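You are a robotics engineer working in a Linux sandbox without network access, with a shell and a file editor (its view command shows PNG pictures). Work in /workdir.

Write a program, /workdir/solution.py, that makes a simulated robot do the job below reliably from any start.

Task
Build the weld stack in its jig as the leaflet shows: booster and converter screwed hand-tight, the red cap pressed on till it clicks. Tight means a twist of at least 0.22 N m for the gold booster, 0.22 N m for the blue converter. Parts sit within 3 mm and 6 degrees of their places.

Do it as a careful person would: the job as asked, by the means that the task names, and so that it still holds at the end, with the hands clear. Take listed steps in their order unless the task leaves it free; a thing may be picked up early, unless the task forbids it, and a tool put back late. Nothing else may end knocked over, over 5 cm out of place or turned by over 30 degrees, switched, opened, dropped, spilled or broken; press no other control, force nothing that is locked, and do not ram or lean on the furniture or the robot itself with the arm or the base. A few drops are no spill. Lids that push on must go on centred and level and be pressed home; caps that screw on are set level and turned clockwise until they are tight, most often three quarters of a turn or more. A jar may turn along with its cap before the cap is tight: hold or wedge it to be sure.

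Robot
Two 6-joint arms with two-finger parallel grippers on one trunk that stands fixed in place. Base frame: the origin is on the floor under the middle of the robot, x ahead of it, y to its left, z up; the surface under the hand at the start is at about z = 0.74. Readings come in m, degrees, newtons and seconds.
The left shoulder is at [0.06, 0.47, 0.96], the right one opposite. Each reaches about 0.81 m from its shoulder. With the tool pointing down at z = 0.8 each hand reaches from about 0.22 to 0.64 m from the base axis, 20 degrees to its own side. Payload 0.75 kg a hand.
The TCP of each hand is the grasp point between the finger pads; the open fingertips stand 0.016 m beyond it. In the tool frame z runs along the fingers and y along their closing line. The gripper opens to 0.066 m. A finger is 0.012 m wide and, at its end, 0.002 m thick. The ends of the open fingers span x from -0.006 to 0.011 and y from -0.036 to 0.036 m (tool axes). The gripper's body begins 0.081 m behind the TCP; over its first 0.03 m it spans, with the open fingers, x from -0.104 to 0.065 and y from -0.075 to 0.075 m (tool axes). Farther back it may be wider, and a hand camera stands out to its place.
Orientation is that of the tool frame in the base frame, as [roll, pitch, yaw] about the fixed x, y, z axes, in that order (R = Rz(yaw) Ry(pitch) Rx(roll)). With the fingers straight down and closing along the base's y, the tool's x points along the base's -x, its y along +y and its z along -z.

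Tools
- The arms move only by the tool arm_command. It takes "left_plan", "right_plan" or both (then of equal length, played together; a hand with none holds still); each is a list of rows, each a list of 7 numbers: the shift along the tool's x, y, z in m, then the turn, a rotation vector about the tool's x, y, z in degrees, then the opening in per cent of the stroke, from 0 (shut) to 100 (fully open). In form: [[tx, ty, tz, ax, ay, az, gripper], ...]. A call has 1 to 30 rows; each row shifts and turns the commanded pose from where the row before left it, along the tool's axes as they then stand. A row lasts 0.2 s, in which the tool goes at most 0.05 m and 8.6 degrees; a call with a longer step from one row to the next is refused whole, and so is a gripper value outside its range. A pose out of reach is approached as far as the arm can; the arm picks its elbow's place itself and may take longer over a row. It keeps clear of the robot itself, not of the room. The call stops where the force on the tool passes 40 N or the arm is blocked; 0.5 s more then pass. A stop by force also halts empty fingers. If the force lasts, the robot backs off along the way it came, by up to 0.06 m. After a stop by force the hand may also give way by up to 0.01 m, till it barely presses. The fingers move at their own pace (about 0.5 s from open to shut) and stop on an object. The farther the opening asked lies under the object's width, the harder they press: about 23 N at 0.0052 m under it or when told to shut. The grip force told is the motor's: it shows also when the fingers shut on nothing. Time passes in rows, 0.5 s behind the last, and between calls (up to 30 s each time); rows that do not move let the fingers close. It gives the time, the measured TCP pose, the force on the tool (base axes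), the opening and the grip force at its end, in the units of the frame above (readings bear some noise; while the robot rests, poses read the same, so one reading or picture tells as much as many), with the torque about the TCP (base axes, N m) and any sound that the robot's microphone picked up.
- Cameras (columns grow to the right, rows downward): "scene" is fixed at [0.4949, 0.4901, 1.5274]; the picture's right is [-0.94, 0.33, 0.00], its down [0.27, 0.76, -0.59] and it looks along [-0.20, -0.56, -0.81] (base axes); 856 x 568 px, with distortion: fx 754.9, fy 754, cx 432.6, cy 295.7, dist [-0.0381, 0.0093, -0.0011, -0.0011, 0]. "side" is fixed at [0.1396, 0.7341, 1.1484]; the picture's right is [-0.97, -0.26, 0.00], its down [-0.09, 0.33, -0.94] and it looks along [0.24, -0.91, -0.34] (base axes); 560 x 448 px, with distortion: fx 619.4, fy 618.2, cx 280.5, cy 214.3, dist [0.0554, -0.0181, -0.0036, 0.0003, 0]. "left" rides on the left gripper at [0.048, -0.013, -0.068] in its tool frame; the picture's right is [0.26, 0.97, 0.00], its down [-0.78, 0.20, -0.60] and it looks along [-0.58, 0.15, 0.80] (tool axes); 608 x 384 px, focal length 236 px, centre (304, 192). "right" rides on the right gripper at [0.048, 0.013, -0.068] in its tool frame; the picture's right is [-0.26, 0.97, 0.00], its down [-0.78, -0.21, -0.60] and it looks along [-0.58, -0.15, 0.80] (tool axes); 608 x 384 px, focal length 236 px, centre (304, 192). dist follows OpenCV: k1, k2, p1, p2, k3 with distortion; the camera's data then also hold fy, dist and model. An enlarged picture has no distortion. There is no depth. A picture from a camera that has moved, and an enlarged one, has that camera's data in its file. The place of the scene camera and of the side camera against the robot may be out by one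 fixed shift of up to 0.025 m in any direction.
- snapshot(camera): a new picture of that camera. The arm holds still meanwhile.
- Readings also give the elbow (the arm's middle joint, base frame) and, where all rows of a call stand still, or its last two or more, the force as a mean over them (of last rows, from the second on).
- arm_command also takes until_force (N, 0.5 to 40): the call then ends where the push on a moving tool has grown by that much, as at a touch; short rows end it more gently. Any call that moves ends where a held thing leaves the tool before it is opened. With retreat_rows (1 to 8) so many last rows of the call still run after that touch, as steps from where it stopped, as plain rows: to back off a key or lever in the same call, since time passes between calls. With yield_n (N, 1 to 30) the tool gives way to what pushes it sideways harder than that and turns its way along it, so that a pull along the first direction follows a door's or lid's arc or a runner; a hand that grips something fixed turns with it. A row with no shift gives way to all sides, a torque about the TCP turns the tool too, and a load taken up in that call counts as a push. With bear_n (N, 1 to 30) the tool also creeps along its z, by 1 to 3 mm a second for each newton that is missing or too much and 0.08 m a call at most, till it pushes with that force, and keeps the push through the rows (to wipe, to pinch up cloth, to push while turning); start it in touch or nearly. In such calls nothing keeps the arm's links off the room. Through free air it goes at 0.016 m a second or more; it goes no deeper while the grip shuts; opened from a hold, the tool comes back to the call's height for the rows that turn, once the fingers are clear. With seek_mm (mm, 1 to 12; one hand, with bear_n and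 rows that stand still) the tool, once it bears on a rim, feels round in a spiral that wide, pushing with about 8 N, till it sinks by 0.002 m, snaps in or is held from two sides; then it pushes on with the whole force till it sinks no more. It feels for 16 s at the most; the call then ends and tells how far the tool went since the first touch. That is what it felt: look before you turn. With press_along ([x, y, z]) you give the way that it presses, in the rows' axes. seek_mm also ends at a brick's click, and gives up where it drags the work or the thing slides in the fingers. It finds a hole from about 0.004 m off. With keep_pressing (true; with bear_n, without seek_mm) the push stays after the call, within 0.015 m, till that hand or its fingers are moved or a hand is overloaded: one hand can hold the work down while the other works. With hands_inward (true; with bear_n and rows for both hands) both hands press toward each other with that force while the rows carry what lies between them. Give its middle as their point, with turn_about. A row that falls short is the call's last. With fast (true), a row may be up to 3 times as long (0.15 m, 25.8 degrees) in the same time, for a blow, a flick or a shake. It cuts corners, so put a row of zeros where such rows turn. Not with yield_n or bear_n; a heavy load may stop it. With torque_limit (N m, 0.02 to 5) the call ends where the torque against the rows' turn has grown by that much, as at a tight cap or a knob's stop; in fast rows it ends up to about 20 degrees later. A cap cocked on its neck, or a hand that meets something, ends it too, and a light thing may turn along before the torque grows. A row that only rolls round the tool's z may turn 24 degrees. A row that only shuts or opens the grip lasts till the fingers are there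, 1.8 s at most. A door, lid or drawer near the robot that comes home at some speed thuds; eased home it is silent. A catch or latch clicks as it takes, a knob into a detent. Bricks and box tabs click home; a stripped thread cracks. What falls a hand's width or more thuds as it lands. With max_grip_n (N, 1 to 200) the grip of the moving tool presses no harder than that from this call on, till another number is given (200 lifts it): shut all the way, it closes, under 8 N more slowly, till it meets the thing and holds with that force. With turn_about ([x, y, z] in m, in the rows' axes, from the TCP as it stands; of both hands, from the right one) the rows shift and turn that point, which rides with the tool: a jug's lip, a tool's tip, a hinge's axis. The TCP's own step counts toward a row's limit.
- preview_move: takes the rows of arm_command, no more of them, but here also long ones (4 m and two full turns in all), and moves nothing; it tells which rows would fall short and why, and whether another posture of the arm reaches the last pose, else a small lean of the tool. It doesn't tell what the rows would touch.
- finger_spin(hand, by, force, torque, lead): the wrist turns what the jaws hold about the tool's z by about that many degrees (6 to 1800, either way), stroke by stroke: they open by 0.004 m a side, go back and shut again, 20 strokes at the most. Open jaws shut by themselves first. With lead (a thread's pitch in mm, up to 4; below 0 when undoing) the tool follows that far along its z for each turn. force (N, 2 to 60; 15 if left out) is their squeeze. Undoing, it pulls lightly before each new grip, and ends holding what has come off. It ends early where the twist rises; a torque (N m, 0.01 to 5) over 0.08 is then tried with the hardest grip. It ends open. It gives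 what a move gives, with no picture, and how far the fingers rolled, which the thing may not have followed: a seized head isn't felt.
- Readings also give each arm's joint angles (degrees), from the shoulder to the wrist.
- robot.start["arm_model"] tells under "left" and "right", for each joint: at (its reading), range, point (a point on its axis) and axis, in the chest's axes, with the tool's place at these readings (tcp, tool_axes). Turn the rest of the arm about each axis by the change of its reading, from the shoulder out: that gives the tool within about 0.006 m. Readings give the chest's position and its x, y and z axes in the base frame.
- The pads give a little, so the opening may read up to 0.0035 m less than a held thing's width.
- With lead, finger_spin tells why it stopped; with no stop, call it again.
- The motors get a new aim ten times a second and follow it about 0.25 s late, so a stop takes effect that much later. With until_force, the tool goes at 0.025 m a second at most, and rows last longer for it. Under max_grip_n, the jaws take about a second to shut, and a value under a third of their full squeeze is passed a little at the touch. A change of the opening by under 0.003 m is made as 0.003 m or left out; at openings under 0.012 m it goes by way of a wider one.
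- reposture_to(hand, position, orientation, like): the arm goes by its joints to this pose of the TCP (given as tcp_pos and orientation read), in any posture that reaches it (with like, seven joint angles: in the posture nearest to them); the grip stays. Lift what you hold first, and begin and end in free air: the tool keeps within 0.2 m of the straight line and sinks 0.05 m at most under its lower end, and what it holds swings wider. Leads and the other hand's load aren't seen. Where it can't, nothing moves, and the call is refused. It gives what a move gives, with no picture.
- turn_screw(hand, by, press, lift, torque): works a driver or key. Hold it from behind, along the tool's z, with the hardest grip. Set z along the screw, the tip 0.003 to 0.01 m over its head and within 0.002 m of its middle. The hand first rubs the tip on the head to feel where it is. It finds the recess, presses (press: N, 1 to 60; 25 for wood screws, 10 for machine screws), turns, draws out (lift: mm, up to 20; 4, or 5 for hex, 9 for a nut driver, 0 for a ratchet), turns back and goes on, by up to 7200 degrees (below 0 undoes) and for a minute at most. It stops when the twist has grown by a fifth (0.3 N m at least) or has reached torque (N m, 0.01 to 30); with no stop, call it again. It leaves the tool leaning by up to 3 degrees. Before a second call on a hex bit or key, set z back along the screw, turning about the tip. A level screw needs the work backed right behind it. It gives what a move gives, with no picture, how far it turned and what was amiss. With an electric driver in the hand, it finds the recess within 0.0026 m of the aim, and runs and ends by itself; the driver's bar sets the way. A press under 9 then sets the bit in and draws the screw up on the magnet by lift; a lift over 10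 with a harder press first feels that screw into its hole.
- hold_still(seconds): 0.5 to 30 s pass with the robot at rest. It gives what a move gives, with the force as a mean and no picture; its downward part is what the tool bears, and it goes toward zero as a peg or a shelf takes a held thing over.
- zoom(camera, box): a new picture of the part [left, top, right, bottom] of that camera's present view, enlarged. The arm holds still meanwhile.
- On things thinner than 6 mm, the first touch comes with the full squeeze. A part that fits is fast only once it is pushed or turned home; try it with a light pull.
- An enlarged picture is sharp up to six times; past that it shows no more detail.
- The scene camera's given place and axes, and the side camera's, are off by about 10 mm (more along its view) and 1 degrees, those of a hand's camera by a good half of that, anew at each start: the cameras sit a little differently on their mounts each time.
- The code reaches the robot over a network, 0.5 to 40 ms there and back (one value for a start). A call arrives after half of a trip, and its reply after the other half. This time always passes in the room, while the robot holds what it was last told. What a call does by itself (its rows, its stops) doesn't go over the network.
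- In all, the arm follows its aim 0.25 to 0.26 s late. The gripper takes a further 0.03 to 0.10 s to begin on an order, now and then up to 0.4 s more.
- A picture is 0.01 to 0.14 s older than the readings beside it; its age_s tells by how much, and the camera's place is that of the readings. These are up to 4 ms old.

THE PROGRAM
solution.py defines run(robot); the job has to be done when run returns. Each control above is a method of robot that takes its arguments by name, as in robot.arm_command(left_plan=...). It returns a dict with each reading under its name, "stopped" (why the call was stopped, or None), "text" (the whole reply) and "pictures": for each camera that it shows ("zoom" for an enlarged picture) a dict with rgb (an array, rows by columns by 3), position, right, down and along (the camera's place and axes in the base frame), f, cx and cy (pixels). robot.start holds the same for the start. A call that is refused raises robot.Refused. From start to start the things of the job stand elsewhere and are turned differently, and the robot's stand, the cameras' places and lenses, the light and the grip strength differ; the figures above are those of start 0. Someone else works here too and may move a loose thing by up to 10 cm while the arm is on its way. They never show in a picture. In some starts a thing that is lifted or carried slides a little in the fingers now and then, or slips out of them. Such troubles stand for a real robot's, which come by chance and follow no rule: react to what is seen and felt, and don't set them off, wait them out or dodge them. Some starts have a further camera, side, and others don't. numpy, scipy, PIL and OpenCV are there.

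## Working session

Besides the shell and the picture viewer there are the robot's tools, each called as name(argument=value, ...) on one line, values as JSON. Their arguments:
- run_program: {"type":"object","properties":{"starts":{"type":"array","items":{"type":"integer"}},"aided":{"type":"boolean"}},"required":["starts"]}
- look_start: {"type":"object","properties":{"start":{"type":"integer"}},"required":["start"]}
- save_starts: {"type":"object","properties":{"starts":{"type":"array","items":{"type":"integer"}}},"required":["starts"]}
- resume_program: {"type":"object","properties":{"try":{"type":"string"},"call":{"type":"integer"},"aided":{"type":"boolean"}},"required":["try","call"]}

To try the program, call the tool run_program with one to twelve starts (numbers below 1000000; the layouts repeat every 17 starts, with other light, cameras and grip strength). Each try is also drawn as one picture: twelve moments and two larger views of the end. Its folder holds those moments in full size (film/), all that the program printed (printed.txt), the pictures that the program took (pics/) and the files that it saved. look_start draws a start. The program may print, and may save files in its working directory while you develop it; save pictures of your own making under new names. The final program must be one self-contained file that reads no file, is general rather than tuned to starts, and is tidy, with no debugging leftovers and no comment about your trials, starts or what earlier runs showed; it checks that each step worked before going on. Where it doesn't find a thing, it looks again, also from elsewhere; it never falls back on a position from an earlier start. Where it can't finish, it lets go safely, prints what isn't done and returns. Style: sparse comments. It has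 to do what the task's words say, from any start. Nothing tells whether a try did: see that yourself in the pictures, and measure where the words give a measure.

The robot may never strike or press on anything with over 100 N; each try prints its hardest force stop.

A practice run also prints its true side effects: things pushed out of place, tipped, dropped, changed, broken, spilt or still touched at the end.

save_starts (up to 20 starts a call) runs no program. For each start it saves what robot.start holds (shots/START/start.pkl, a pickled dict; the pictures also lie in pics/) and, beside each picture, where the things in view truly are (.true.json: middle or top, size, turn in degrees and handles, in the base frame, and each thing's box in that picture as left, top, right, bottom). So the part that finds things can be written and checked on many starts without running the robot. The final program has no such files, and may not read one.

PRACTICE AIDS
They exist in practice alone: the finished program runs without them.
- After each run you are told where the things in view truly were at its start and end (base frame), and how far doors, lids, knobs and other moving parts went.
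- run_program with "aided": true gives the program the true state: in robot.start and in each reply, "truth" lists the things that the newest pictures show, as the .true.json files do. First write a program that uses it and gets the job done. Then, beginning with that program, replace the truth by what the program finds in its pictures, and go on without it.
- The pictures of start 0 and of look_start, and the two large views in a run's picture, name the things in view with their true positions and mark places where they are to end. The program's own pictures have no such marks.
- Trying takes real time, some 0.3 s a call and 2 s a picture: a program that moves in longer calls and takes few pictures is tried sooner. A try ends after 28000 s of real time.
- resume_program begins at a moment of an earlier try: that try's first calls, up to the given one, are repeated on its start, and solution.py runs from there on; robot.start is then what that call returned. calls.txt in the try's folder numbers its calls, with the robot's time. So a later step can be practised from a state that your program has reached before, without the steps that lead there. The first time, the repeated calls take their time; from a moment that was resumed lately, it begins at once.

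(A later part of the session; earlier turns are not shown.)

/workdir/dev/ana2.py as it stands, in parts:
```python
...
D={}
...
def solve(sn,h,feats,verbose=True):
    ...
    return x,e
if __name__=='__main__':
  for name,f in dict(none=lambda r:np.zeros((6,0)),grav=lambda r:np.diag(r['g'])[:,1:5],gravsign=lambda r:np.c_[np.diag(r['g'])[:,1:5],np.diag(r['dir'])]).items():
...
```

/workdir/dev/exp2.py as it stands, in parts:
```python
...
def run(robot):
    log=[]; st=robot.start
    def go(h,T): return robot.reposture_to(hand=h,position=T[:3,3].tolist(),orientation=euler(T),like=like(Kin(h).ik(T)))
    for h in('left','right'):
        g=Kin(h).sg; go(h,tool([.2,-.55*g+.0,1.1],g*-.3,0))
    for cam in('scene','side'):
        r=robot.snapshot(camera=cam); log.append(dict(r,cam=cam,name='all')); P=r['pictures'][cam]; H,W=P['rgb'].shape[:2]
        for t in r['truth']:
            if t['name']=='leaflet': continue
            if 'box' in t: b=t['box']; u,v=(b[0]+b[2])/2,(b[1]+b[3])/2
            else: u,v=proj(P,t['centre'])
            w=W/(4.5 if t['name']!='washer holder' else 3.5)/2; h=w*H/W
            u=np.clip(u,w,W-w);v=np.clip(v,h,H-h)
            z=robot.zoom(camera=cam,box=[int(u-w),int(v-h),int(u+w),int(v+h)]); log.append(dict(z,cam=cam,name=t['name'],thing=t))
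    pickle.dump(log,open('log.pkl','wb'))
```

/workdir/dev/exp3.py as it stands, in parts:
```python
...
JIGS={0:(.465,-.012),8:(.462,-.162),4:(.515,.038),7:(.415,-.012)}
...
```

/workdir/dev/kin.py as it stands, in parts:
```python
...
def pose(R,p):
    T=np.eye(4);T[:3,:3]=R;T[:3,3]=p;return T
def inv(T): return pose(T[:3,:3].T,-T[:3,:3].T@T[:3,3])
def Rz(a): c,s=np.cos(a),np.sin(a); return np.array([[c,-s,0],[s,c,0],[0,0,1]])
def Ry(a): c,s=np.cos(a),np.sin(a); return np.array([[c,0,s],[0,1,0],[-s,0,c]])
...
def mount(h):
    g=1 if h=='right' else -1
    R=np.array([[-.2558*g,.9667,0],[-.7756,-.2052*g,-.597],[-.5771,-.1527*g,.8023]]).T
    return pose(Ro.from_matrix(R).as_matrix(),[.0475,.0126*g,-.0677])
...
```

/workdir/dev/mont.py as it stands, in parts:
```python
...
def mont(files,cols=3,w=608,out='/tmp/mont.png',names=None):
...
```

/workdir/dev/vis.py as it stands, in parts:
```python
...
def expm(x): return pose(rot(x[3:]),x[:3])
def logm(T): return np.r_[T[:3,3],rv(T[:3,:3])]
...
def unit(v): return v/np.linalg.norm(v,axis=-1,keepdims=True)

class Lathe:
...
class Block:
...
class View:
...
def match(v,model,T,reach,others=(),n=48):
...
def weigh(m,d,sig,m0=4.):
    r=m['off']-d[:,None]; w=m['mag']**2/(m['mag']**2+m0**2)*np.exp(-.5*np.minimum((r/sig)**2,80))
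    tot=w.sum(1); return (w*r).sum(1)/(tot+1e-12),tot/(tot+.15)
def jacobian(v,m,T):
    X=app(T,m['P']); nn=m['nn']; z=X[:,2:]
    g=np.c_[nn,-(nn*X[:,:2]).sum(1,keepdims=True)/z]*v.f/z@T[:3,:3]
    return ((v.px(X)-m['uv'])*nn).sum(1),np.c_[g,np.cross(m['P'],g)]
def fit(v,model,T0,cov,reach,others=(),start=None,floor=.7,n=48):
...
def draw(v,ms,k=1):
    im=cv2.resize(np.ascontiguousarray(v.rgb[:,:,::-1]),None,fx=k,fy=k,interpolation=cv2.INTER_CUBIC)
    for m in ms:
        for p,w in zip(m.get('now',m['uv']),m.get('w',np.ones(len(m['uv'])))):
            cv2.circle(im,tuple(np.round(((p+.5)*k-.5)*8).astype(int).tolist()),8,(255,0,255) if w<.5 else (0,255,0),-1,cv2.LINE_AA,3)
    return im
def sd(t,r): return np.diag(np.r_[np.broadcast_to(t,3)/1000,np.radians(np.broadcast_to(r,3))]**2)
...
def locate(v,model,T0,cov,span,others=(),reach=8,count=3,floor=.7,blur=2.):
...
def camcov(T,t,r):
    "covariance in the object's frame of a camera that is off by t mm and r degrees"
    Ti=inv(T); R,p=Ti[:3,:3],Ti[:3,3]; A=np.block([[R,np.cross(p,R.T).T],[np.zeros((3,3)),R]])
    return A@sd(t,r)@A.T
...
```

```bash
cd /workdir; cat > dev/models.py <<'E'
from vis import *
from scipy.spatial import ConvexHull
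def jig(p=(44.05,28.05,29.6,28.47,13.47,9.7,68,45,33,4.75,1.1)):
    a,b,h,c,d,h1,e,f,sy,sr,sz=p; sx=58
    return [Block([(0,0,.7),(e,f,.7),(e,f,h1-1),(e-1,f-1,h1),(0,0,h1)],skip=(2,3)),Block([(c,d,h1),(a,b,h1),(a,b,h),(c,d,h)])]+[Lathe([(0,h1),(sr,h1+sz),(sr-.5,h1+1+sz),(0,h1+2)],(i*sx,j*sy),skip=(2,)) for i in(1,-1) for j in(1,-1)]
class Wire:
    def __init__(s,segs): s.segs=np.array(segs,float)/1000
    def edges(s,eye,n=48):
        u=np.linspace(.06,.94,n//2)[:,None]
        P=np.vstack([a+u*(b-a) for a,b in s.segs]); T=np.repeat(unit(s.segs[:,1]-s.segs[:,0]),len(u),0)
        return P,T,np.ones(len(P),bool)
    def inside(s,X): return np.zeros(X.shape[:-1],bool)
FP=np.array([8.7,0,16.2, -1.1,.1,16.1, 8.7,1.6,16.6, -11,3.1, 14.5,15])
def tips(w,p=FP):
    A,B,A2=p[0:3],p[3:6],p[6:9]; C=np.r_[p[9:11],-15];E=np.r_[p[11:13],-15]
    return [Wire([[(v+[0,w/2,0])*[1,g,1] for v in seg] for seg in((A,B),(B,C),(A2,E))]) for g in(1,-1)]
E
cat > /tmp/m.py <<'E'
import sys,time; sys.path.insert(0,'/workdir/dev')
from models import *; import pickle; from mont import mont
import ana2
from exp3 import JIGS
# redo kinematic fits with better jig
out=ana2.out; M=jig(); obs=[]; ims=[]; Xs={}
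for sn in(0,8,7,17):
    log=pickle.load(open(f'/workdir/runs/006_start{sn}/log.pkl','rb'))
    for h in('right','left'):
        zs=[z for z in log if z['kind']=='zoom' and z['hand']==h]
        for z,r in zip(zs,out[sn,h]):
            v=View(z['pictures']['zoom']); T=r['T'].copy(); T[:3,3]*=.968
            r['T'],r['H'],_,_=fit(v,M,T,sd(20,20),6)
        x,e=ana2.solve(sn,h,lambda r:np.zeros((6,0))); X=mount(h)@expm(x[6:12]); Xs[sn,h]=X
        for z in log:
            if z['kind']=='fingz' and z['hand']==h and z['read'][h+'_opening']>.06:
                v=View(z['pictures']['zoom']); T0=inv(mount(h))
                T,H,q,m=locate(v,tips(66),T0,camcov(T0,6,.3),90,reach=24); ims.append(draw(v,[m]))
                print('   finger fit',round(q,2),logm(inv(mount(h))@inv(T))*1000)
mont(ims,3,608)
pickle.dump(Xs,open('/tmp/Xs.pkl','wb')); pickle.dump(out,open('/tmp/cal.pkl2','wb'))
E
python3 /tmp/m.py
```

```text
0 r rms [0.24 0.16 0.29 0.12 0.12 0.05] dq [ 0.4  0.2 -0.3 -0.4 -2.4  0.7] X [ 1.3  2.3 -3.4] [0.1 0.3 0.2] B [-5.5  0.4  0.2] sc -0.001 f []
   finger fit 0.59 [ 2.0293  1.649  -3.9385  1.71   -2.243   0.8286]
0 l rms [0.26 0.28 0.27 0.1  0.12 0.06] dq [-1.2 -0.1  0.1  3.5  1.2  4.6] X [1.4 6.1 9.1] [ 0.5 -0.1 -0.5] B [2.6 0.6 0.4] sc -0.000 f []
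   finger fit 0.72 [  1.5883   3.5791   8.4727  -5.1097  -2.1341 -10.5624]
8 r rms [0.28 0.29 0.35 0.12 0.14 0.08] dq [-1.2 -0.2 -0.1  4.9  0.3 -1.8] X [-3.7  1.9  6.9] [ 0.2 -0.  -0.1] B [-1.3 -4.1  0.5] sc 0.001 f []
   finger fit 0.56 [-3.6807  1.2107  6.5743  4.4555 -1.0983 -0.2089]
8 l rms [0.2  0.19 0.16 0.07 0.05 0.04] dq [ 0.3  0.2 -0.3  0.5 -1.1 -0.2] X [5.1 0.9 0.4] [ 0.8 -0.1 -0.2] B [-4.8 -2.   0. ] sc -0.001 f []
   finger fit 0.65 [ 5.4568 -1.3397 -0.5601 -3.6248 -2.3999 -8.076 ]
7 r rms [0.18 0.29 0.3  0.13 0.11 0.07] dq [ 0.3  0.1 -0.1 -1.6  0.6  2.7] X [-2.1 -3.1  2.6] [-0.2 -0.2  0.2] B [ 0.8 -1.  -0.7] sc -0.000 f []
   finger fit 0.59 [-2.3078 -2.4084  2.1001  5.1685 -1.0555 -6.9735]
7 l rms [0.25 0.26 0.33 0.18 0.13 0.07] dq [-0.1 -0.2 -0.5  2.5 -1.2  2.6] X [-3.9  0.5 -7.3] [ 0.5  0.1 -0.1] B [-7.1 -2.4  0.4] sc -0.002 f []
   finger fit 0.59 [-5.0387 -0.96   -7.4714 -0.041   6.9413  5.6604]
17 r rms [0.22 0.14 0.36 0.09 0.12 0.05] dq [ 0.5  0.2 -0.3 -0.4 -2.4  0.4] X [  2.1   0.5 -10.6] [ 0.1 -0.1 -0.1] B [-5.3 -0.1  0.1] sc 0.000 f []
   finger fit 0.49 [ 5.165  -2.2851 -0.3656  2.1156 -3.9296 -0.9794]
17 l rms [0.24 0.27 0.23 0.14 0.14 0.08] dq [-1.2 -0.1  0.   3.5  1.2  4. ] X [-3.5  4.3 -9.7] [-0.2 -0.1 -0.3] B [2.4 0.8 0.5] sc 0.000 f []
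   finger fit 0.57 [-6.867   0.7244  1.1252  0.9747  2.3708 -0.9311]
```

View /tmp/mont.png

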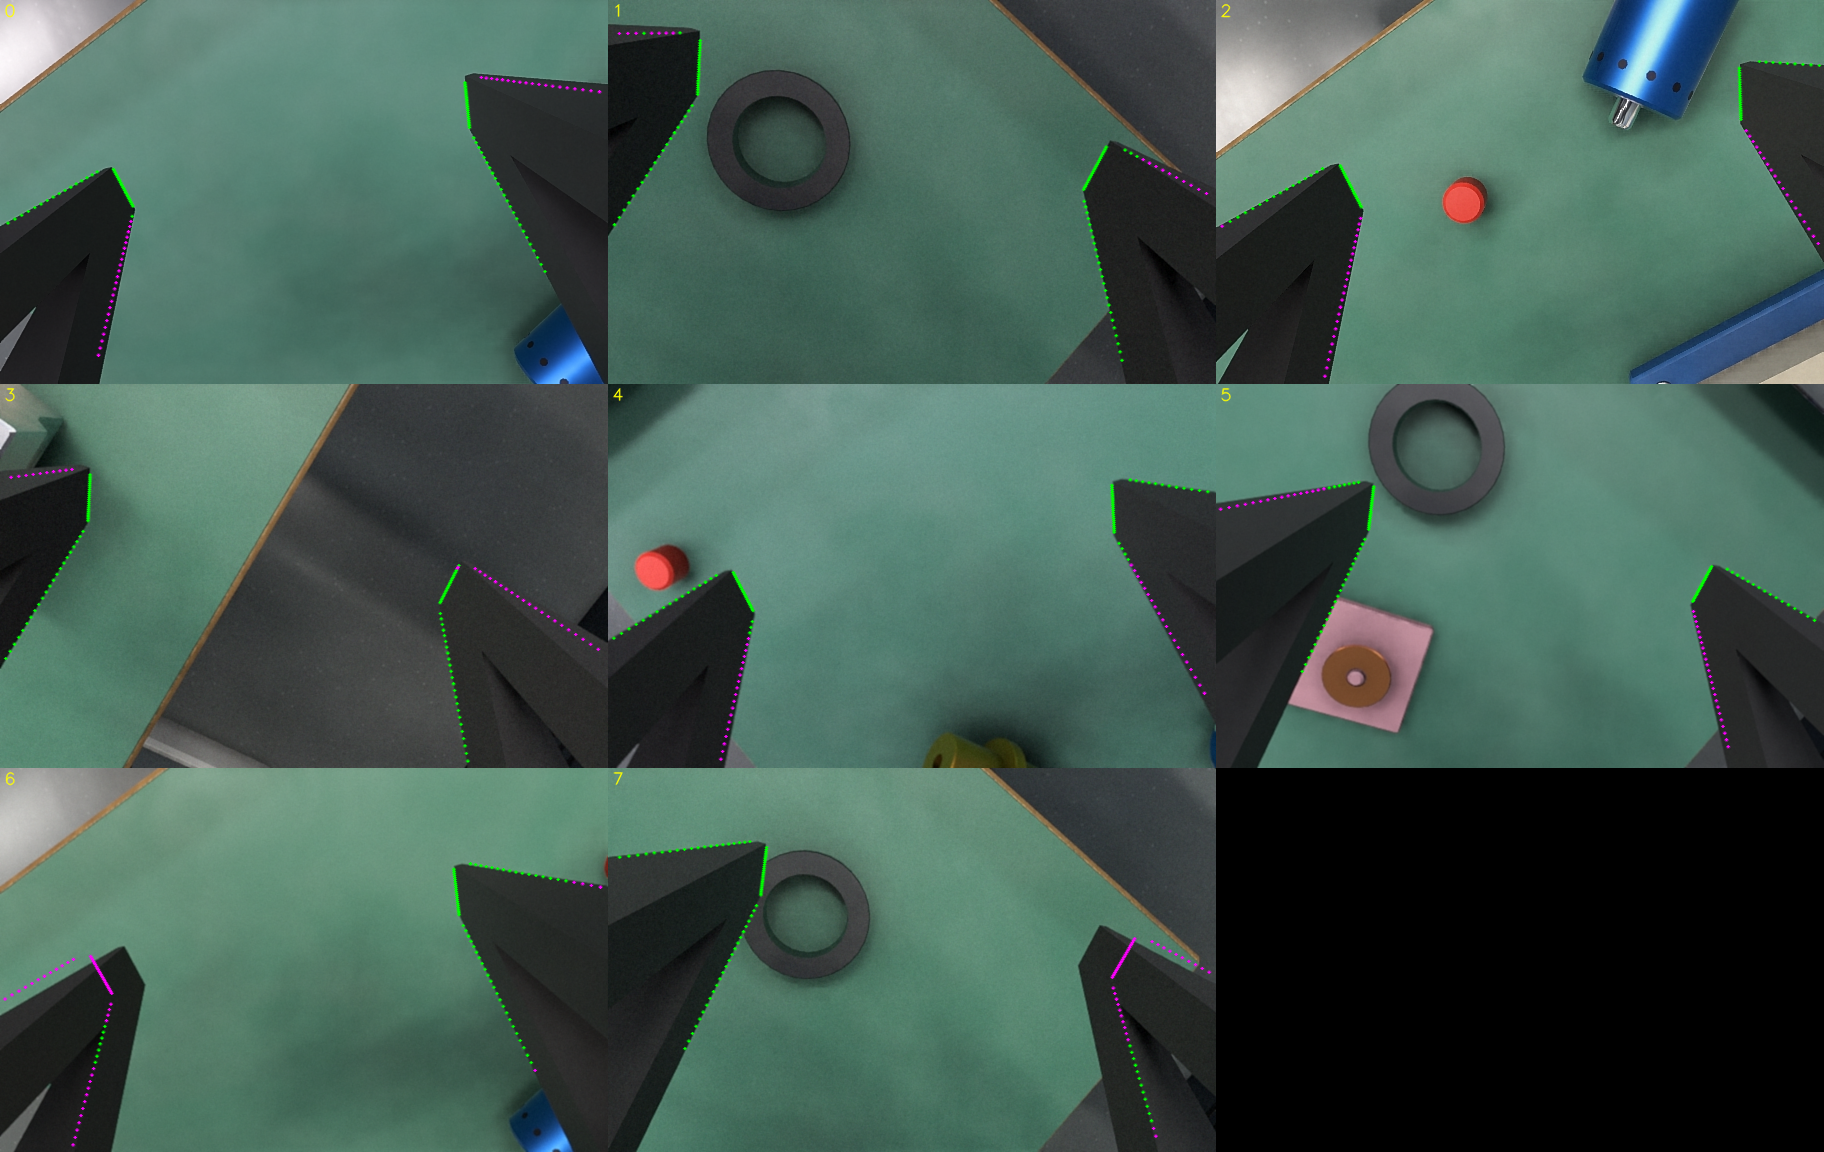

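```bash
cd /workdir; cat > /tmp/m.py <<'E'
import sys,time; sys.path.insert(0,'/workdir/dev')
from models import *; import pickle; from mont import mont
from scipy.optimize import least_squares
Xs=pickle.load(open('/tmp/Xs.pkl','rb')); keys=list(Xs); obs=[]
for sn in(0,8,7,17):
    log=pickle.load(open(f'/workdir/runs/006_start{sn}/log.pkl','rb'))
    for z in log:
        if z['kind']=='fingz' and z['read'][z['hand']+'_opening']>.025:
            obs.append((keys.index((sn,z['hand'])),View(z['pictures']['zoom']),z['read'][z['hand']+'_opening']*1000))
x=np.r_[FP,np.zeros(48)]; n=len(FP)
def Tof_(x,k): return inv(Xs[keys[k]]@expm(x[n+6*k:n+6*k+6]/1000))
for sig in(10,7,5,3,2,1.5,1,1):
    ms=[]
    for k,v,w in obs:
        m=match(v,tips(w,x[:n]),Tof_(x,k),sig*2.5); m['r'],m['w']=weigh(m,np.zeros(len(m['i'])),sig,8.); ms.append(m)
    def res(y):
        o=[]
        for (k,v,w),m in zip(obs,ms):
            P=edges(tips(w,y[:n]),m['eye'])[0][m['i']]; o.append((((v.px(app(Tof_(y,k),P))-m['uv'])*m['nn']).sum(1)-m['r'])*np.sqrt(m['w'])/(3*sig))
        return np.r_[np.concatenate(o),(y[:n]-FP)/3,y[n:]/np.tile([.5,.5,.5,2,2,2],8)]
    x=least_squares(res,x,max_nfev=4).x
    print(sig,x[:n].round(2),np.mean([m['w'].mean() for m in ms]))
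print(x[n:].reshape(8,6).round(2))
for k in range(8): print(logm(inv(mount(keys[k][1]))@inv(Tof_(x,k)))*1000)
mont([draw(o[1],[m]) for o,m in zip(obs,ms)][::4],3,608)
E
python3 /tmp/m.py
```

```text
10 [  8.72   0.12  15.92  -1.4   -0.19  15.72   7.65   2.31  16.69 -12.39   3.05  14.56  15.2 ] 0.8546905188037549
7 [  8.71   0.04  15.89  -1.45  -0.19  15.66   7.6    2.36  16.66 -12.36   2.89  14.64  14.99] 0.8526849716911631
5 [  8.71   0.03  15.97  -1.53  -0.14  15.71   7.76   2.17  16.61 -12.34   2.86  14.65  14.87] 0.8480384311995062
3 [  8.77   0.06  16.11  -1.61  -0.1   15.79   8.05   1.75  16.43 -12.38   2.86  14.57  15.  ] 0.8414935351095266
2 [  8.88   0.07  16.15  -1.65  -0.07  15.83   8.17   1.6   16.26 -12.42   2.88  14.51  15.11] 0.8368372333524073
1.5 [  8.93   0.07  16.16  -1.66  -0.07  15.84   8.18   1.61  16.21 -12.46   2.89  14.49  15.14] 0.8338796329616794
1 [  9.16   0.07  16.15  -1.66  -0.07  15.82   8.21   1.74  16.   -12.5    2.91  14.47  15.2 ] 0.8280970255536936
1 [  8.73   0.07  16.13  -1.65  -0.07  15.82   8.12   1.55  16.43 -12.51   2.91  14.47  15.18] 0.8321714096203512
[[ 0.11  0.19 -0.31  0.46 -0.82  4.76]
 [-0.22 -0.27  0.15 -0.05  0.34 -0.31]
 [ 0.07 -0.39 -0.19  0.17 -0.46  1.06]
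 [ 0.03  0.32 -0.18 -0.23  0.29 -1.61]
 [ 0.05  0.28 -0.21 -0.82  0.5  -5.84]
 [-0.53 -0.14  0.07 -0.13 -0.82  2.33]
 [ 0.06  0.05  0.12  0.28 -0.24  1.58]
 [-0.11 -0.34  0.33 -0.35 -1.07  5.32]]
[ 1.4028  2.4626 -3.6659  2.4042  3.8128  8.7885]
[ 1.2074  5.8747  9.2687  9.5188 -1.228  -9.6735]
[-3.6027  1.5058  6.7491  3.3925 -0.5752 -0.4582]
[ 5.1547  1.2118  0.2647 13.43   -2.0871 -5.5748]
[-2.0696 -2.8012  2.4149 -3.7358 -2.5434 -2.1651]
[-4.3904  0.336  -7.2106  8.4204  1.0984  1.2012]
[  2.1383   0.5744 -10.4969   1.4014  -2.4552  -0.4033]
[-3.6293  3.985  -9.4083 -3.6808 -2.6737 -0.4875]
```

View /tmp/mont.png

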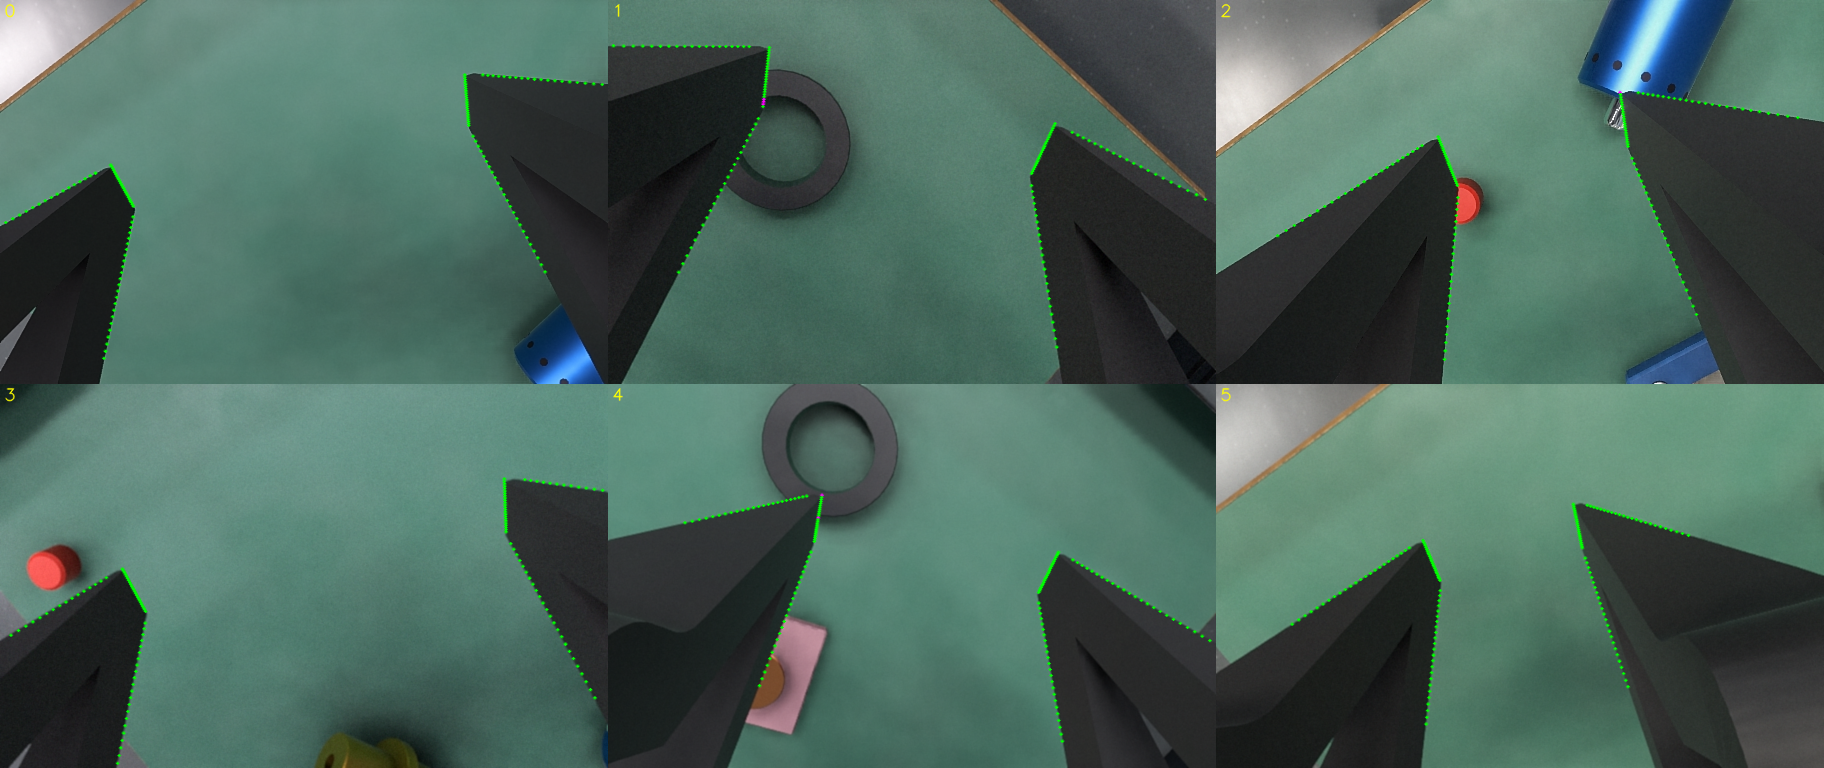

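```bash
cd /workdir; sed -i 's/^FP=.*/FP=np.array([8.7,.05,16.1, -1.65,-.05,15.8, 8.1,1.6,16.3, -12.5,2.9, 14.5,15.2])/' dev/models.py
cat >> dev/models.py <<'E'
def booster(p):
    rh,r1,z1,rf,z2,r2,z3,rs,z4,c,cs=p
    return [Lathe([(0,10),(rh,10),(rh,0),(r1-c,0),(r1,c),(r1,z1),(rf-c,z1),(rf,z1+c),(rf,z2-c),(rf-c,z2),(r2,z2),(r2,z3-c),(r2-c,z3),(rs,z3),(rs,z4-cs),(rs-cs,z4),(0,z4)],skip=(1,))]
def converter(p):
    rh,r1,z1,r2,z2,rs,z3,c,c2,c3=p
    return [Lathe([(0,10),(rh,10),(rh,0),(r1-c,0),(r1,c),(r1,z1),(r2-c2,z1),(r2,z1+c2),(r2,z2-c3),(r2-c3,z2),(rs,z2),(rs,z3-.5),(rs-.5,z3),(0,z3)],skip=(1,))]
def ring(p):
    ri,ro,h,c=p; return [Lathe([(ri,0),(ro,0),(ro,h),(ri,h)])]
def cap(p):
    r,h,c=p; return [Lathe([(0,0),(r,0),(r,h-c),(r-c,h),(0,h)])]
def washer(p):
    ri,ro,h=p; return [Lathe([(ri,0),(ro,0),(ro,h),(ri,h)])]
def holder(p):
    a,b,h,d,rp,zp,ro,z0,z1,ri=p
    return [Block([(0,0,0),(a,b,0),(a,b,h),(0,0,h)])]+[m for g in(1,-1) for m in(Lathe([(0,z1),(rp,z1),(rp,zp),(0,zp)],(g*d,0),skip=(1,)),Lathe([(ri,z0),(ro,z0),(ro,z1),(ri,z1)],(g*d,0)))]
def horn(p):
    a,b,h,c,a0,b0,z1,z2,rs,zs,cs=p
    return [Block([(0,0,0),(a0,b0,0),(a0,b0,z1),(a,b,z2),(a,b,h-c),(a-c,b-c,h),(0,0,h)],skip=(2,)),Lathe([(0,h),(rs,h),(rs,zs-cs),(rs-cs,zs),(0,zs)])]
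E
cat > dev/shape.py <<'E'
import sys,time,json; sys.path.insert(0,'/workdir/dev')
from models import *; import pickle; from mont import mont
from exp3 import JIGS
out=pickle.load(open('/tmp/cal.pkl2','rb'))
P0={'gold booster':(booster,[4,15,26,23,31,17,65,3.8,77,.7,1]),'blue converter':(converter,[4,15,14,21,64,4.5,74,.5,2,1.5]),'black mounting ring':(ring,[18,27,14,.5]),'red dust cap':(cap,[9,16,1.2]),'washer holder':(holder,[55,28,4,29,3.5,19,15,15,17,4.5]),'silver horn':(horn,[28,21,65,1,28,13,28,42,3.8,77,1])}
def views(sn):
    log=pickle.load(open(f'/workdir/runs/006_start{sn}/log.pkl','rb')); V=[]; J0=pose(Rz(np.pi/2),[*JIGS[sn%17],.74])
    for h in('right','left'):
        for z,r in zip([z for z in log if z['kind']=='zoom' and z['hand']==h],out[sn,h]):
            if r['q']>.74:
                v=View(z['pictures']['zoom']); v.W=J0@inv(r['T']); v.mask=cv2.dilate((cv2.GaussianBlur(v.rgb,(0,0),2).max(2)<30).astype(np.uint8),np.ones((7,7)))>0; V.append(v)
    return V
def truthpose(t,L):
    R=Rz(np.radians(t['yaw']))@Ry(np.radians(t['tilt'])); return pose(R,np.array(t['centre'])-R[:,2]*L/2)
def multi(sets,make,p0,sigs,fixshape=False):
    p=np.array(p0,float);n=len(p)
    for sig in sigs:
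        H=np.eye(n)*(1e6 if fixshape else .05);b=-(p-p0)*.05; model=make(p); back=[]; mods=[make(p+np.eye(n)[k]*.01) for k in range(n)] if not fixshape else []
        for s in sets:
            A=np.diag([1e3]*3+[10]*3)*1.;B=np.zeros((6,n));g=np.zeros(6); s['ms']=[]
            for v in s['V']:
                T=inv(v.W)@s['T']; sg=max(sig*v.f/1000/np.linalg.norm(T[:3,3]),.8); m=match(v,model,T,2.5*sg); s['ms'].append(m)
                if len(m['i'])<8: continue
                d,J=jacobian(v,m,T); r,w=weigh(m,d,sg); m['w']=w; W=w/(2*sg)**2; u0=v.px(app(T,m['P']))
                Js=np.array([((v.px(app(T,edges(mm,m['eye'])[0][m['i']]))-u0)*m['nn']).sum(1)/.01 for mm in mods]).T if mods else np.zeros((len(W),n))
                A+=J.T@(J*W[:,None]);B+=J.T@(Js*W[:,None]);g+=J.T@(W*r);H+=Js.T@(Js*W[:,None]);b+=Js.T@(W*r)
            H-=B.T@np.linalg.solve(A,B); b-=B.T@np.linalg.solve(A,g); back.append((A,B,g))
        dp=np.linalg.solve(H,b); p=p+dp
        for s,(A,B,g) in zip(sets,back): s['T']=s['T']@expm(np.linalg.solve(A,g-B@dp))
    return p
if __name__=='__main__':
  VV={sn:views(sn) for sn in(0,8,7)}; ims=[]
  for name in sys.argv[1:]:
    name=[k for k in P0 if name in k][0]
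    make,p0=P0[name]; sets=[]
    for sn,V in VV.items():
        th=[t for t in json.load(open(f'/workdir/shots/{sn}/pics/000_scene.true.json'))['things'] if t['name']==name]
        if not th: continue
        t=dict(th[0]); best=None
        for flip in (0,180) if 'conv' in name else (0,):
            t['yaw']+=flip; T=truthpose(t,t['size'][2]); c=np.array(t['centre']); vs=[]
            for v in V:
                x=app(inv(v.W),c); u=v.px(x)
                if x[2]>0 and (u>25).all() and (u<v.size-25).all() and not (v.mask[int(u[1]),int(u[0])] and 'ring' not in name): vs.append(v)
            if 'ring' in name:
                import copy; vs=[copy.copy(v) for v in vs]
                for v in vs: v.mask=None
            s=dict(V=vs[:25],T=T); multi([s],make,p0,[3,3,2,2,1.5,1,1],True); q=np.mean(np.concatenate([m.get('w',[0]) for m in s['ms']])) if vs else 0
            if best is None or q>best[0]: best=q,s,flip
        print(name,sn,len(best[1]['V']),round(best[0],2),best[2])
        if best[1]['V']: sets.append(best[1])
    p=multi(sets,make,p0,[1.5,1.5,1,1,.7,.7,.5,.5,.35,.35,.25,.25]); print(name,p.round(2),[ (s['T'][:3,3].round(4),s['T'][:3,2].round(3)) for s in sets])
    c=[]
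    for s in sets:
        for v,m in zip(s['V'],s['ms']):
            if 'w' in m: c.append((np.ptp(m['uv'],axis=0).prod()*m['w'].mean()**2,v,m))
    c.sort(key=lambda x:-x[0])
    for _,v,m in (c[0],c[2],c[5])[:len(c)]:
        im=draw(v,[m],4); lo=m['uv'].min(0);hi=m['uv'].max(0); ce=(lo+hi)*2; w=max(hi-lo)*2+30
        ims.append(cv2.getRectSubPix(im,(int(2*w),int(2*w)),tuple(map(float,ce))))
  mont(ims,3,600)
E
time python3 dev/shape.py booster conv horn
```

```text
gold booster 0 18 0.79 0
gold booster 8 25 0.75 0
gold booster 7 7 0.42 0
gold booster [ 3.79 14.78 26.87 22.58 32.56 16.48 63.84  3.77 76.79  0.23  1.33] [(array([ 0.5497, -0.095 ,  0.7685]), array([-0.039, -0.978, -0.204])), (array([ 0.5921, -0.139 ,  0.7685]), array([-0.484,  0.851, -0.204])), (array([ 0.3975, -0.2775,  0.7671]), array([ 0.887,  0.418, -0.197]))]
blue converter 0 15 0.83 180
blue converter 8 0 0 0
blue converter 7 25 0.75 180
blue converter [ 3.89 14.93 13.5  20.72 63.98  4.72 74.38  0.19  1.93  1.5 ] [(array([ 0.4367, -0.1143,  0.7605]), array([ 0.363, -0.932,  0.003])), (array([ 0.5058, -0.1205,  0.7603]), array([-0.843, -0.537,  0.004]))]
silver horn 0 25 0.72 0
silver horn 8 0 0 0
silver horn 7 25 0.75 0
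silver horn [27.98 21.03 62.53  1.02 27.8  12.85 29.7  37.44  3.83 75.33  0.99] [(array([0.3604, 0.0377, 0.7413]), array([ 0.002, -0.001,  1.   ])), (array([ 0.497 , -0.035 ,  0.7412]), array([-0.002,  0.001,  1.   ]))]
real	0m21.784s
user	0m21.457s
sys	0m0.669s
```

View /tmp/mont.png

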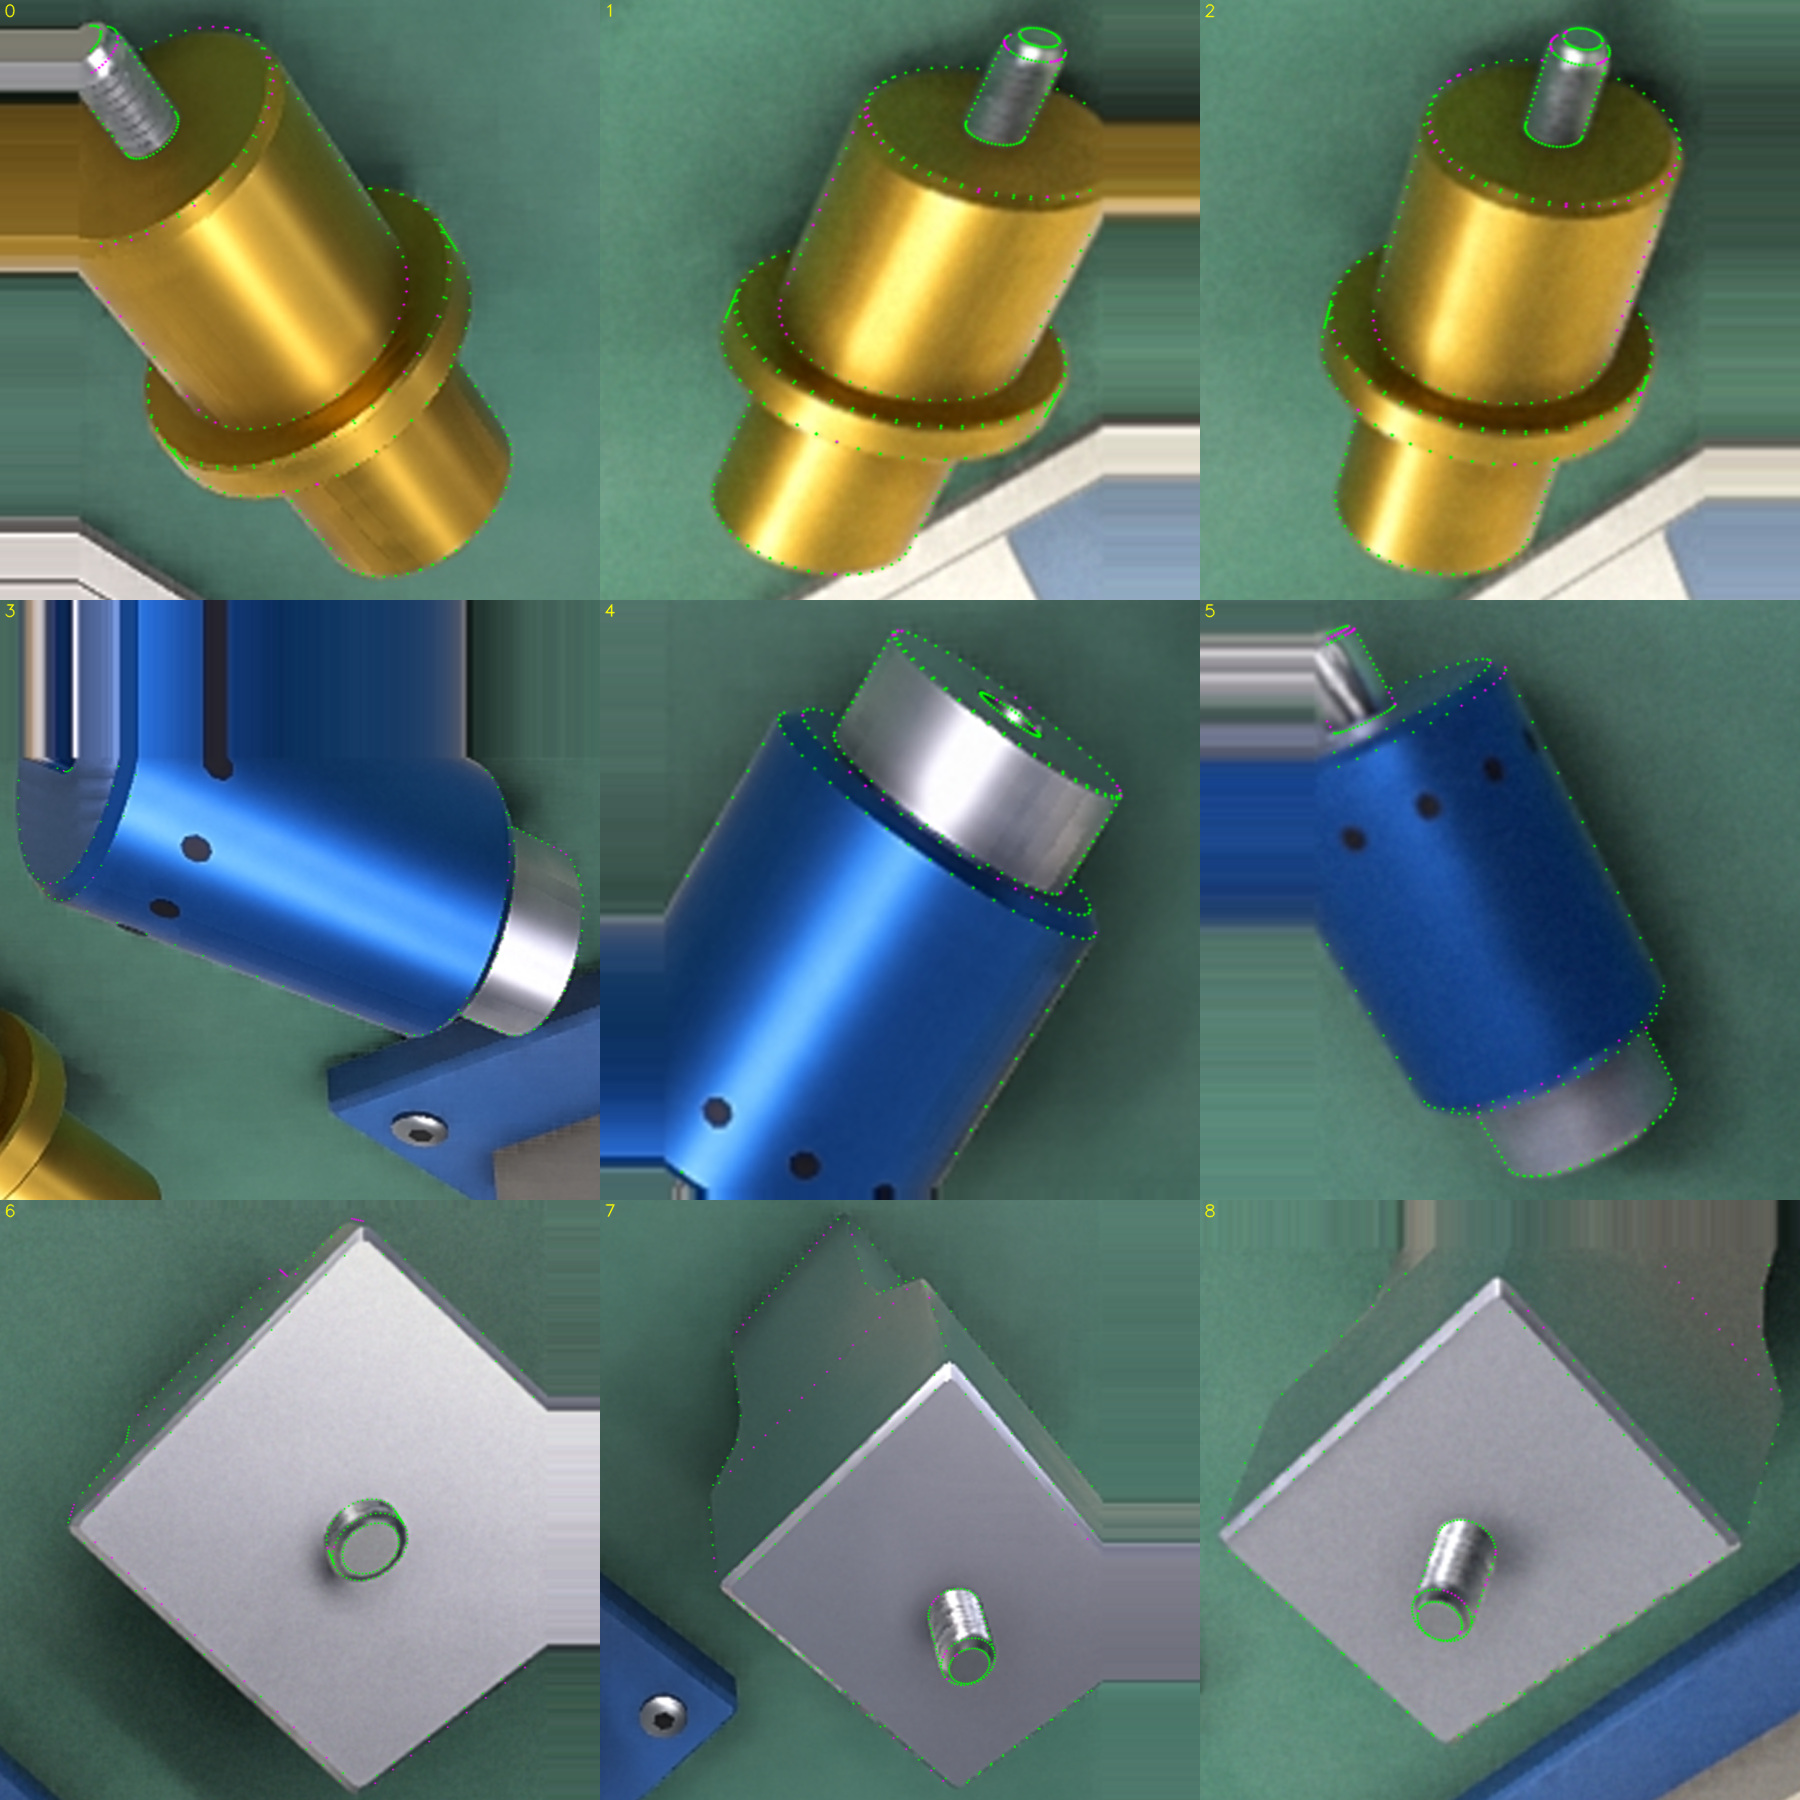

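```bash
cd /workdir; python3 dev/shape.py ring cap holder; cat > /tmp/m.py <<'E'
import sys; sys.path.insert(0,'/workdir/dev')
from ana2 import *
for key,rows in D.items():
    e=np.degrees([r['e'] for r in rows]); s=np.array([r['dir'] for r in rows]); g=np.array([r['g'] for r in rows]); mv=np.array([abs(r['qq']-r['prev']) if r['prev'] is not None else np.zeros(6) for r in rows])>.03
    o=[]
    for j in range(6):
        k=mv[:,j]; A=np.c_[np.ones(len(e)),s[:,j]][k]; x=np.linalg.lstsq(A,e[k,j],rcond=None)[0]; o.append('%5.2f %5.2f (%.2f)'%(*x,np.std(e[k,j]-A@x)))
    print(key,' | '.join(o))
rows=D[0,'right']
for r in rows[:16]: print(np.degrees(r['e']).round(2),r['dir'],np.degrees(r['qq']-r['prev']).round(0) if r['prev'] is not None else 0,r['g'][1:3].round(1))
for key,rows in D.items():
    k=Kin(key[1]); t=np.array([k.jac(r['qq']).T@np.r_[r['read'][key[1]+'_mean force'],r['read'][key[1]+'_wrist_torque']] for r in rows]); e=np.array([r['e'] for r in rows])
    print(key,[ (np.polyfit(e[:,j],t[:,j],1).round(2).tolist(),np.corrcoef(e[:,j],t[:,j])[0,1].round(2).item()) for j in range(6)])
E
python3 /tmp/m.py
```

```text
black mounting ring 0 2 0.54 0
black mounting ring 8 4 0.84 0
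black mounting ring 7 3 0.69 0
black mounting ring [17.36 26.67 13.33  0.5 ] [(array([0.3223, 0.1831, 0.7392]), array([0.   , 0.003, 1.   ])), (array([ 0.3469, -0.0515,  0.7401]), array([-0.014, -0.003,  1.   ])), (array([0.2882, 0.1603, 0.7389]), array([ 0.004, -0.005,  1.   ]))]
red dust cap 0 23 0.82 0
red dust cap 8 1 0.86 0
red dust cap 7 2 0.83 0
red dust cap [ 8.9  14.39 -0.06] [(array([ 0.3606, -0.0872,  0.7403]), array([-0.001,  0.003,  1.   ])), (array([ 0.3022, -0.2492,  0.7405]), array([-0.105,  0.004,  0.994])), (array([ 0.2556, -0.3483,  0.7379]), array([-0.031,  0.035,  0.999]))]
washer holder 0 25 0.63 0
washer holder 8 8 0.68 0
washer holder 7 7 0.71 0
washer holder [54.58 27.33  4.98 28.9   3.1  17.7  14.52 15.13 16.04  3.99] [(array([0.5478, 0.1085, 0.7402]), array([-0.017, -0.006,  1.   ])), (array([0.465 , 0.068 , 0.7401]), array([-0.012, -0.005,  1.   ])), (array([0.3985, 0.1555, 0.7401]), array([-0.014, -0.013,  1.   ]))]
(0, 'right') -0.00  0.11 (0.06) | -1.25  0.80 (0.34) | -0.34  0.33 (0.48) |  0.04  0.11 (0.22) | -0.00  0.22 (0.25) |  0.01  0.11 (0.19)
(0, 'left') -0.00  0.15 (0.06) | -1.37  1.07 (0.28) | -0.33  0.34 (0.22) |  0.01  0.22 (0.20) | -0.06  0.15 (0.20) |  0.03  0.24 (0.18)
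(8, 'right')  0.00  0.14 (0.07) | -1.21  0.91 (0.44) | -0.28  0.35 (0.20) |  0.07  0.21 (0.22) | -0.05  0.23 (0.18) | -0.04  0.13 (0.24)
(8, 'left') -0.01  0.11 (0.05) | -1.54  1.14 (0.21) | -0.34  0.41 (0.27) |  0.04  0.25 (0.29) | -0.16  0.26 (0.21) |  0.01  0.21 (0.22)
(7, 'right') -0.01  0.15 (0.07) | -1.34  0.92 (0.35) | -0.28  0.26 (0.25) |  0.08  0.25 (0.30) | -0.09  0.25 (0.25) | -0.03  0.18 (0.19)
(7, 'left') -0.00  0.15 (0.07) | -1.30  0.95 (0.27) | -0.34  0.49 (0.21) |  0.16  0.23 (0.31) | -0.06  0.31 (0.18) | -0.03  0.20 (0.28)
(17, 'right')  0.01  0.10 (0.06) | -1.22  0.85 (0.29) | -0.31  0.46 (0.18) |  0.09  0.16 (0.21) | -0.07  0.37 (0.20) |  0.01  0.15 (0.24)
(17, 'left') -0.01  0.12 (0.06) | -1.39  1.05 (0.27) | -0.33  0.32 (0.17) |  0.02  0.16 (0.21) | -0.08  0.14 (0.18) | -0.01  0.21 (0.16)
[ 0.11 -0.4  -0.83 -0.13 -0.07 -0.  ] [ 1.  1. -1. -1. -1.  1.] [ 44.  51. -45.  -3. -19.  17.] [8.1 3.7]
[ 0.05 -2.41 -0.04 -0.09 -0.13  0.13] [ 1. -1.  1.  1. -1. -1.] [  7.  -8.  10.   5.  -7. -20.] [7.5 3.7]
[-0.09 -2.1   0.1   0.04 -0.41 -0.08] [-1. -1.  1.  1. -1. -1.] [ -3. -13.  25.  10. -22. -17.] [6.2 3.5]
[-0.   -1.69 -0.46 -0.15  0.08  0.33] [-1. -1.  1. -1.  1.  1.] [ -3. -19.   0.  -8.  20.  14.] [4.7 3.9]
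[-0.16 -0.3  -1.01  0.28  0.26 -0.14] [-1.  1. -1.  1.  1. -1.] [-13.  32. -25.  14.   3. -24.] [7.5 3.7]
[ 0.08 -2.2  -0.85  0.22  0.25 -0.07] [ 1. -1. -1. -1.  1. -1.] [  2.  -7.  -3.  -1.  15. -20.] [6.9 3.8]
[-0.06 -1.79  0.02 -0.09 -0.33  0.  ] [-1. -1.  1. -1. -1. -1.] [ -0.  -0.   1. -14.  -6.  -3.] [7.  3.8]
[-0.11 -2.07 -0.05  0.35 -0.1  -0.18] [-1. -1.  1.  1. -1. -1.] [ -0.  -1.  15.  20.  -8. -26.] [6.6 3.5]
[-0.18 -1.91 -0.02  0.34 -0.21 -0.12] [-1. -1.  1.  1. -1. -1.] [-16. -13.   8.   4.  -6.  -4.] [5.6 3.8]
[-0.22 -0.28  0.31  0.69  0.05 -0.33] [-1.  1.  1.  1.  1. -1.] [-11.   6.   9.  21.   0. -12.] [5.7 3.3]
[-0.01 -1.78  0.03  0.07 -0.33  0.1 ] [-1. -1.  1.  1. -1. -1.] [ -9.  -3.  16.  20.  -8. -15.] [5.  2.9]
[ 0.11 -1.19 -0.06  0.02  0.49  0.16] [ 1. -1.  1. -1.  1.  1.] [ 16. -19.  12.  -9.   7.   5.] [3.3 3.1]
[ 0.02 -0.06 -0.97 -0.14  0.11  0.33] [ 1.  1. -1.  1. -1.  1.] [  7.  25. -18.  18. -22.   1.] [5.7 3. ]
[-0.08 -0.26 -1.18  0.08  0.66  0.2 ] [-1.  1. -1. -1.  1.  1.] [ -3.  23. -64. -42.  64.   6.] [8.2 3.6]
[ 0.09 -0.67 -0.32  0.15 -0.49  0.28] [ 1.  1. -1. -1. -1.  1.] [ 18.   8. -14. -23.  -1.  16.] [8.7 3.7]
[ 0.02 -0.55 -0.13  0.22 -0.17 -0.03] [ 1.  1.  1.  1. -1. -1.] [  0.   1.  11.   6. -22.  -5.] [8.9 3.8]
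(0, 'right') [([-38.27, -0.02], -0.27), ([5.58, 0.3], 0.16), ([-78.78, -0.46], -0.67), ([0.59, 0.03], 0.03), ([16.77, 0.03], 0.12), ([0.07, 0.0], 0.01)]
(0, 'left') [([-31.79, -0.02], -0.36), ([-2.47, 0.14], -0.1), ([-119.73, -0.58], -0.81), ([1.85, -0.0], 0.14), ([74.72, 0.2], 0.43), ([-0.46, -0.0], -0.09)]
(8, 'right') [([-29.34, -0.08], -0.34), ([1.1, 0.19], 0.04), ([-132.7, -0.55], -0.82), ([-0.09, 0.01], -0.0), ([40.88, 0.08], 0.27), ([1.63, 0.01], 0.43)]
(8, 'left') [([-71.96, 0.04], -0.42), ([0.05, 0.22], 0.0), ([-103.72, -0.45], -0.73), ([-3.81, -0.01], -0.27), ([-7.26, 0.13], -0.04), ([-0.39, -0.0], -0.08)]
(7, 'right') [([-40.01, -0.02], -0.43), ([-0.86, 0.13], -0.04), ([-106.41, -0.47], -0.68), ([-1.43, 0.01], -0.1), ([20.55, 0.05], 0.16), ([-0.94, -0.01], -0.2)]
(7, 'left') [([-31.28, -0.02], -0.31), ([8.06, 0.41], 0.24), ([-131.07, -0.58], -0.89), ([-0.01, -0.0], -0.0), ([94.18, 0.35], 0.6), ([-0.7, 0.01], -0.17)]
(17, 'right') [([-29.56, -0.05], -0.25), ([1.89, 0.25], 0.06), ([-107.08, -0.55], -0.82), ([0.9, 0.02], 0.04), ([22.97, 0.12], 0.2), ([0.1, -0.0], 0.02)]
(17, 'left') [([-21.73, -0.03], -0.2), ([0.55, 0.21], 0.02), ([-152.62, -0.78], -0.89), ([-3.71, -0.01], -0.22), ([110.7, 0.25], 0.55), ([-0.25, -0.0], -0.04)]
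```

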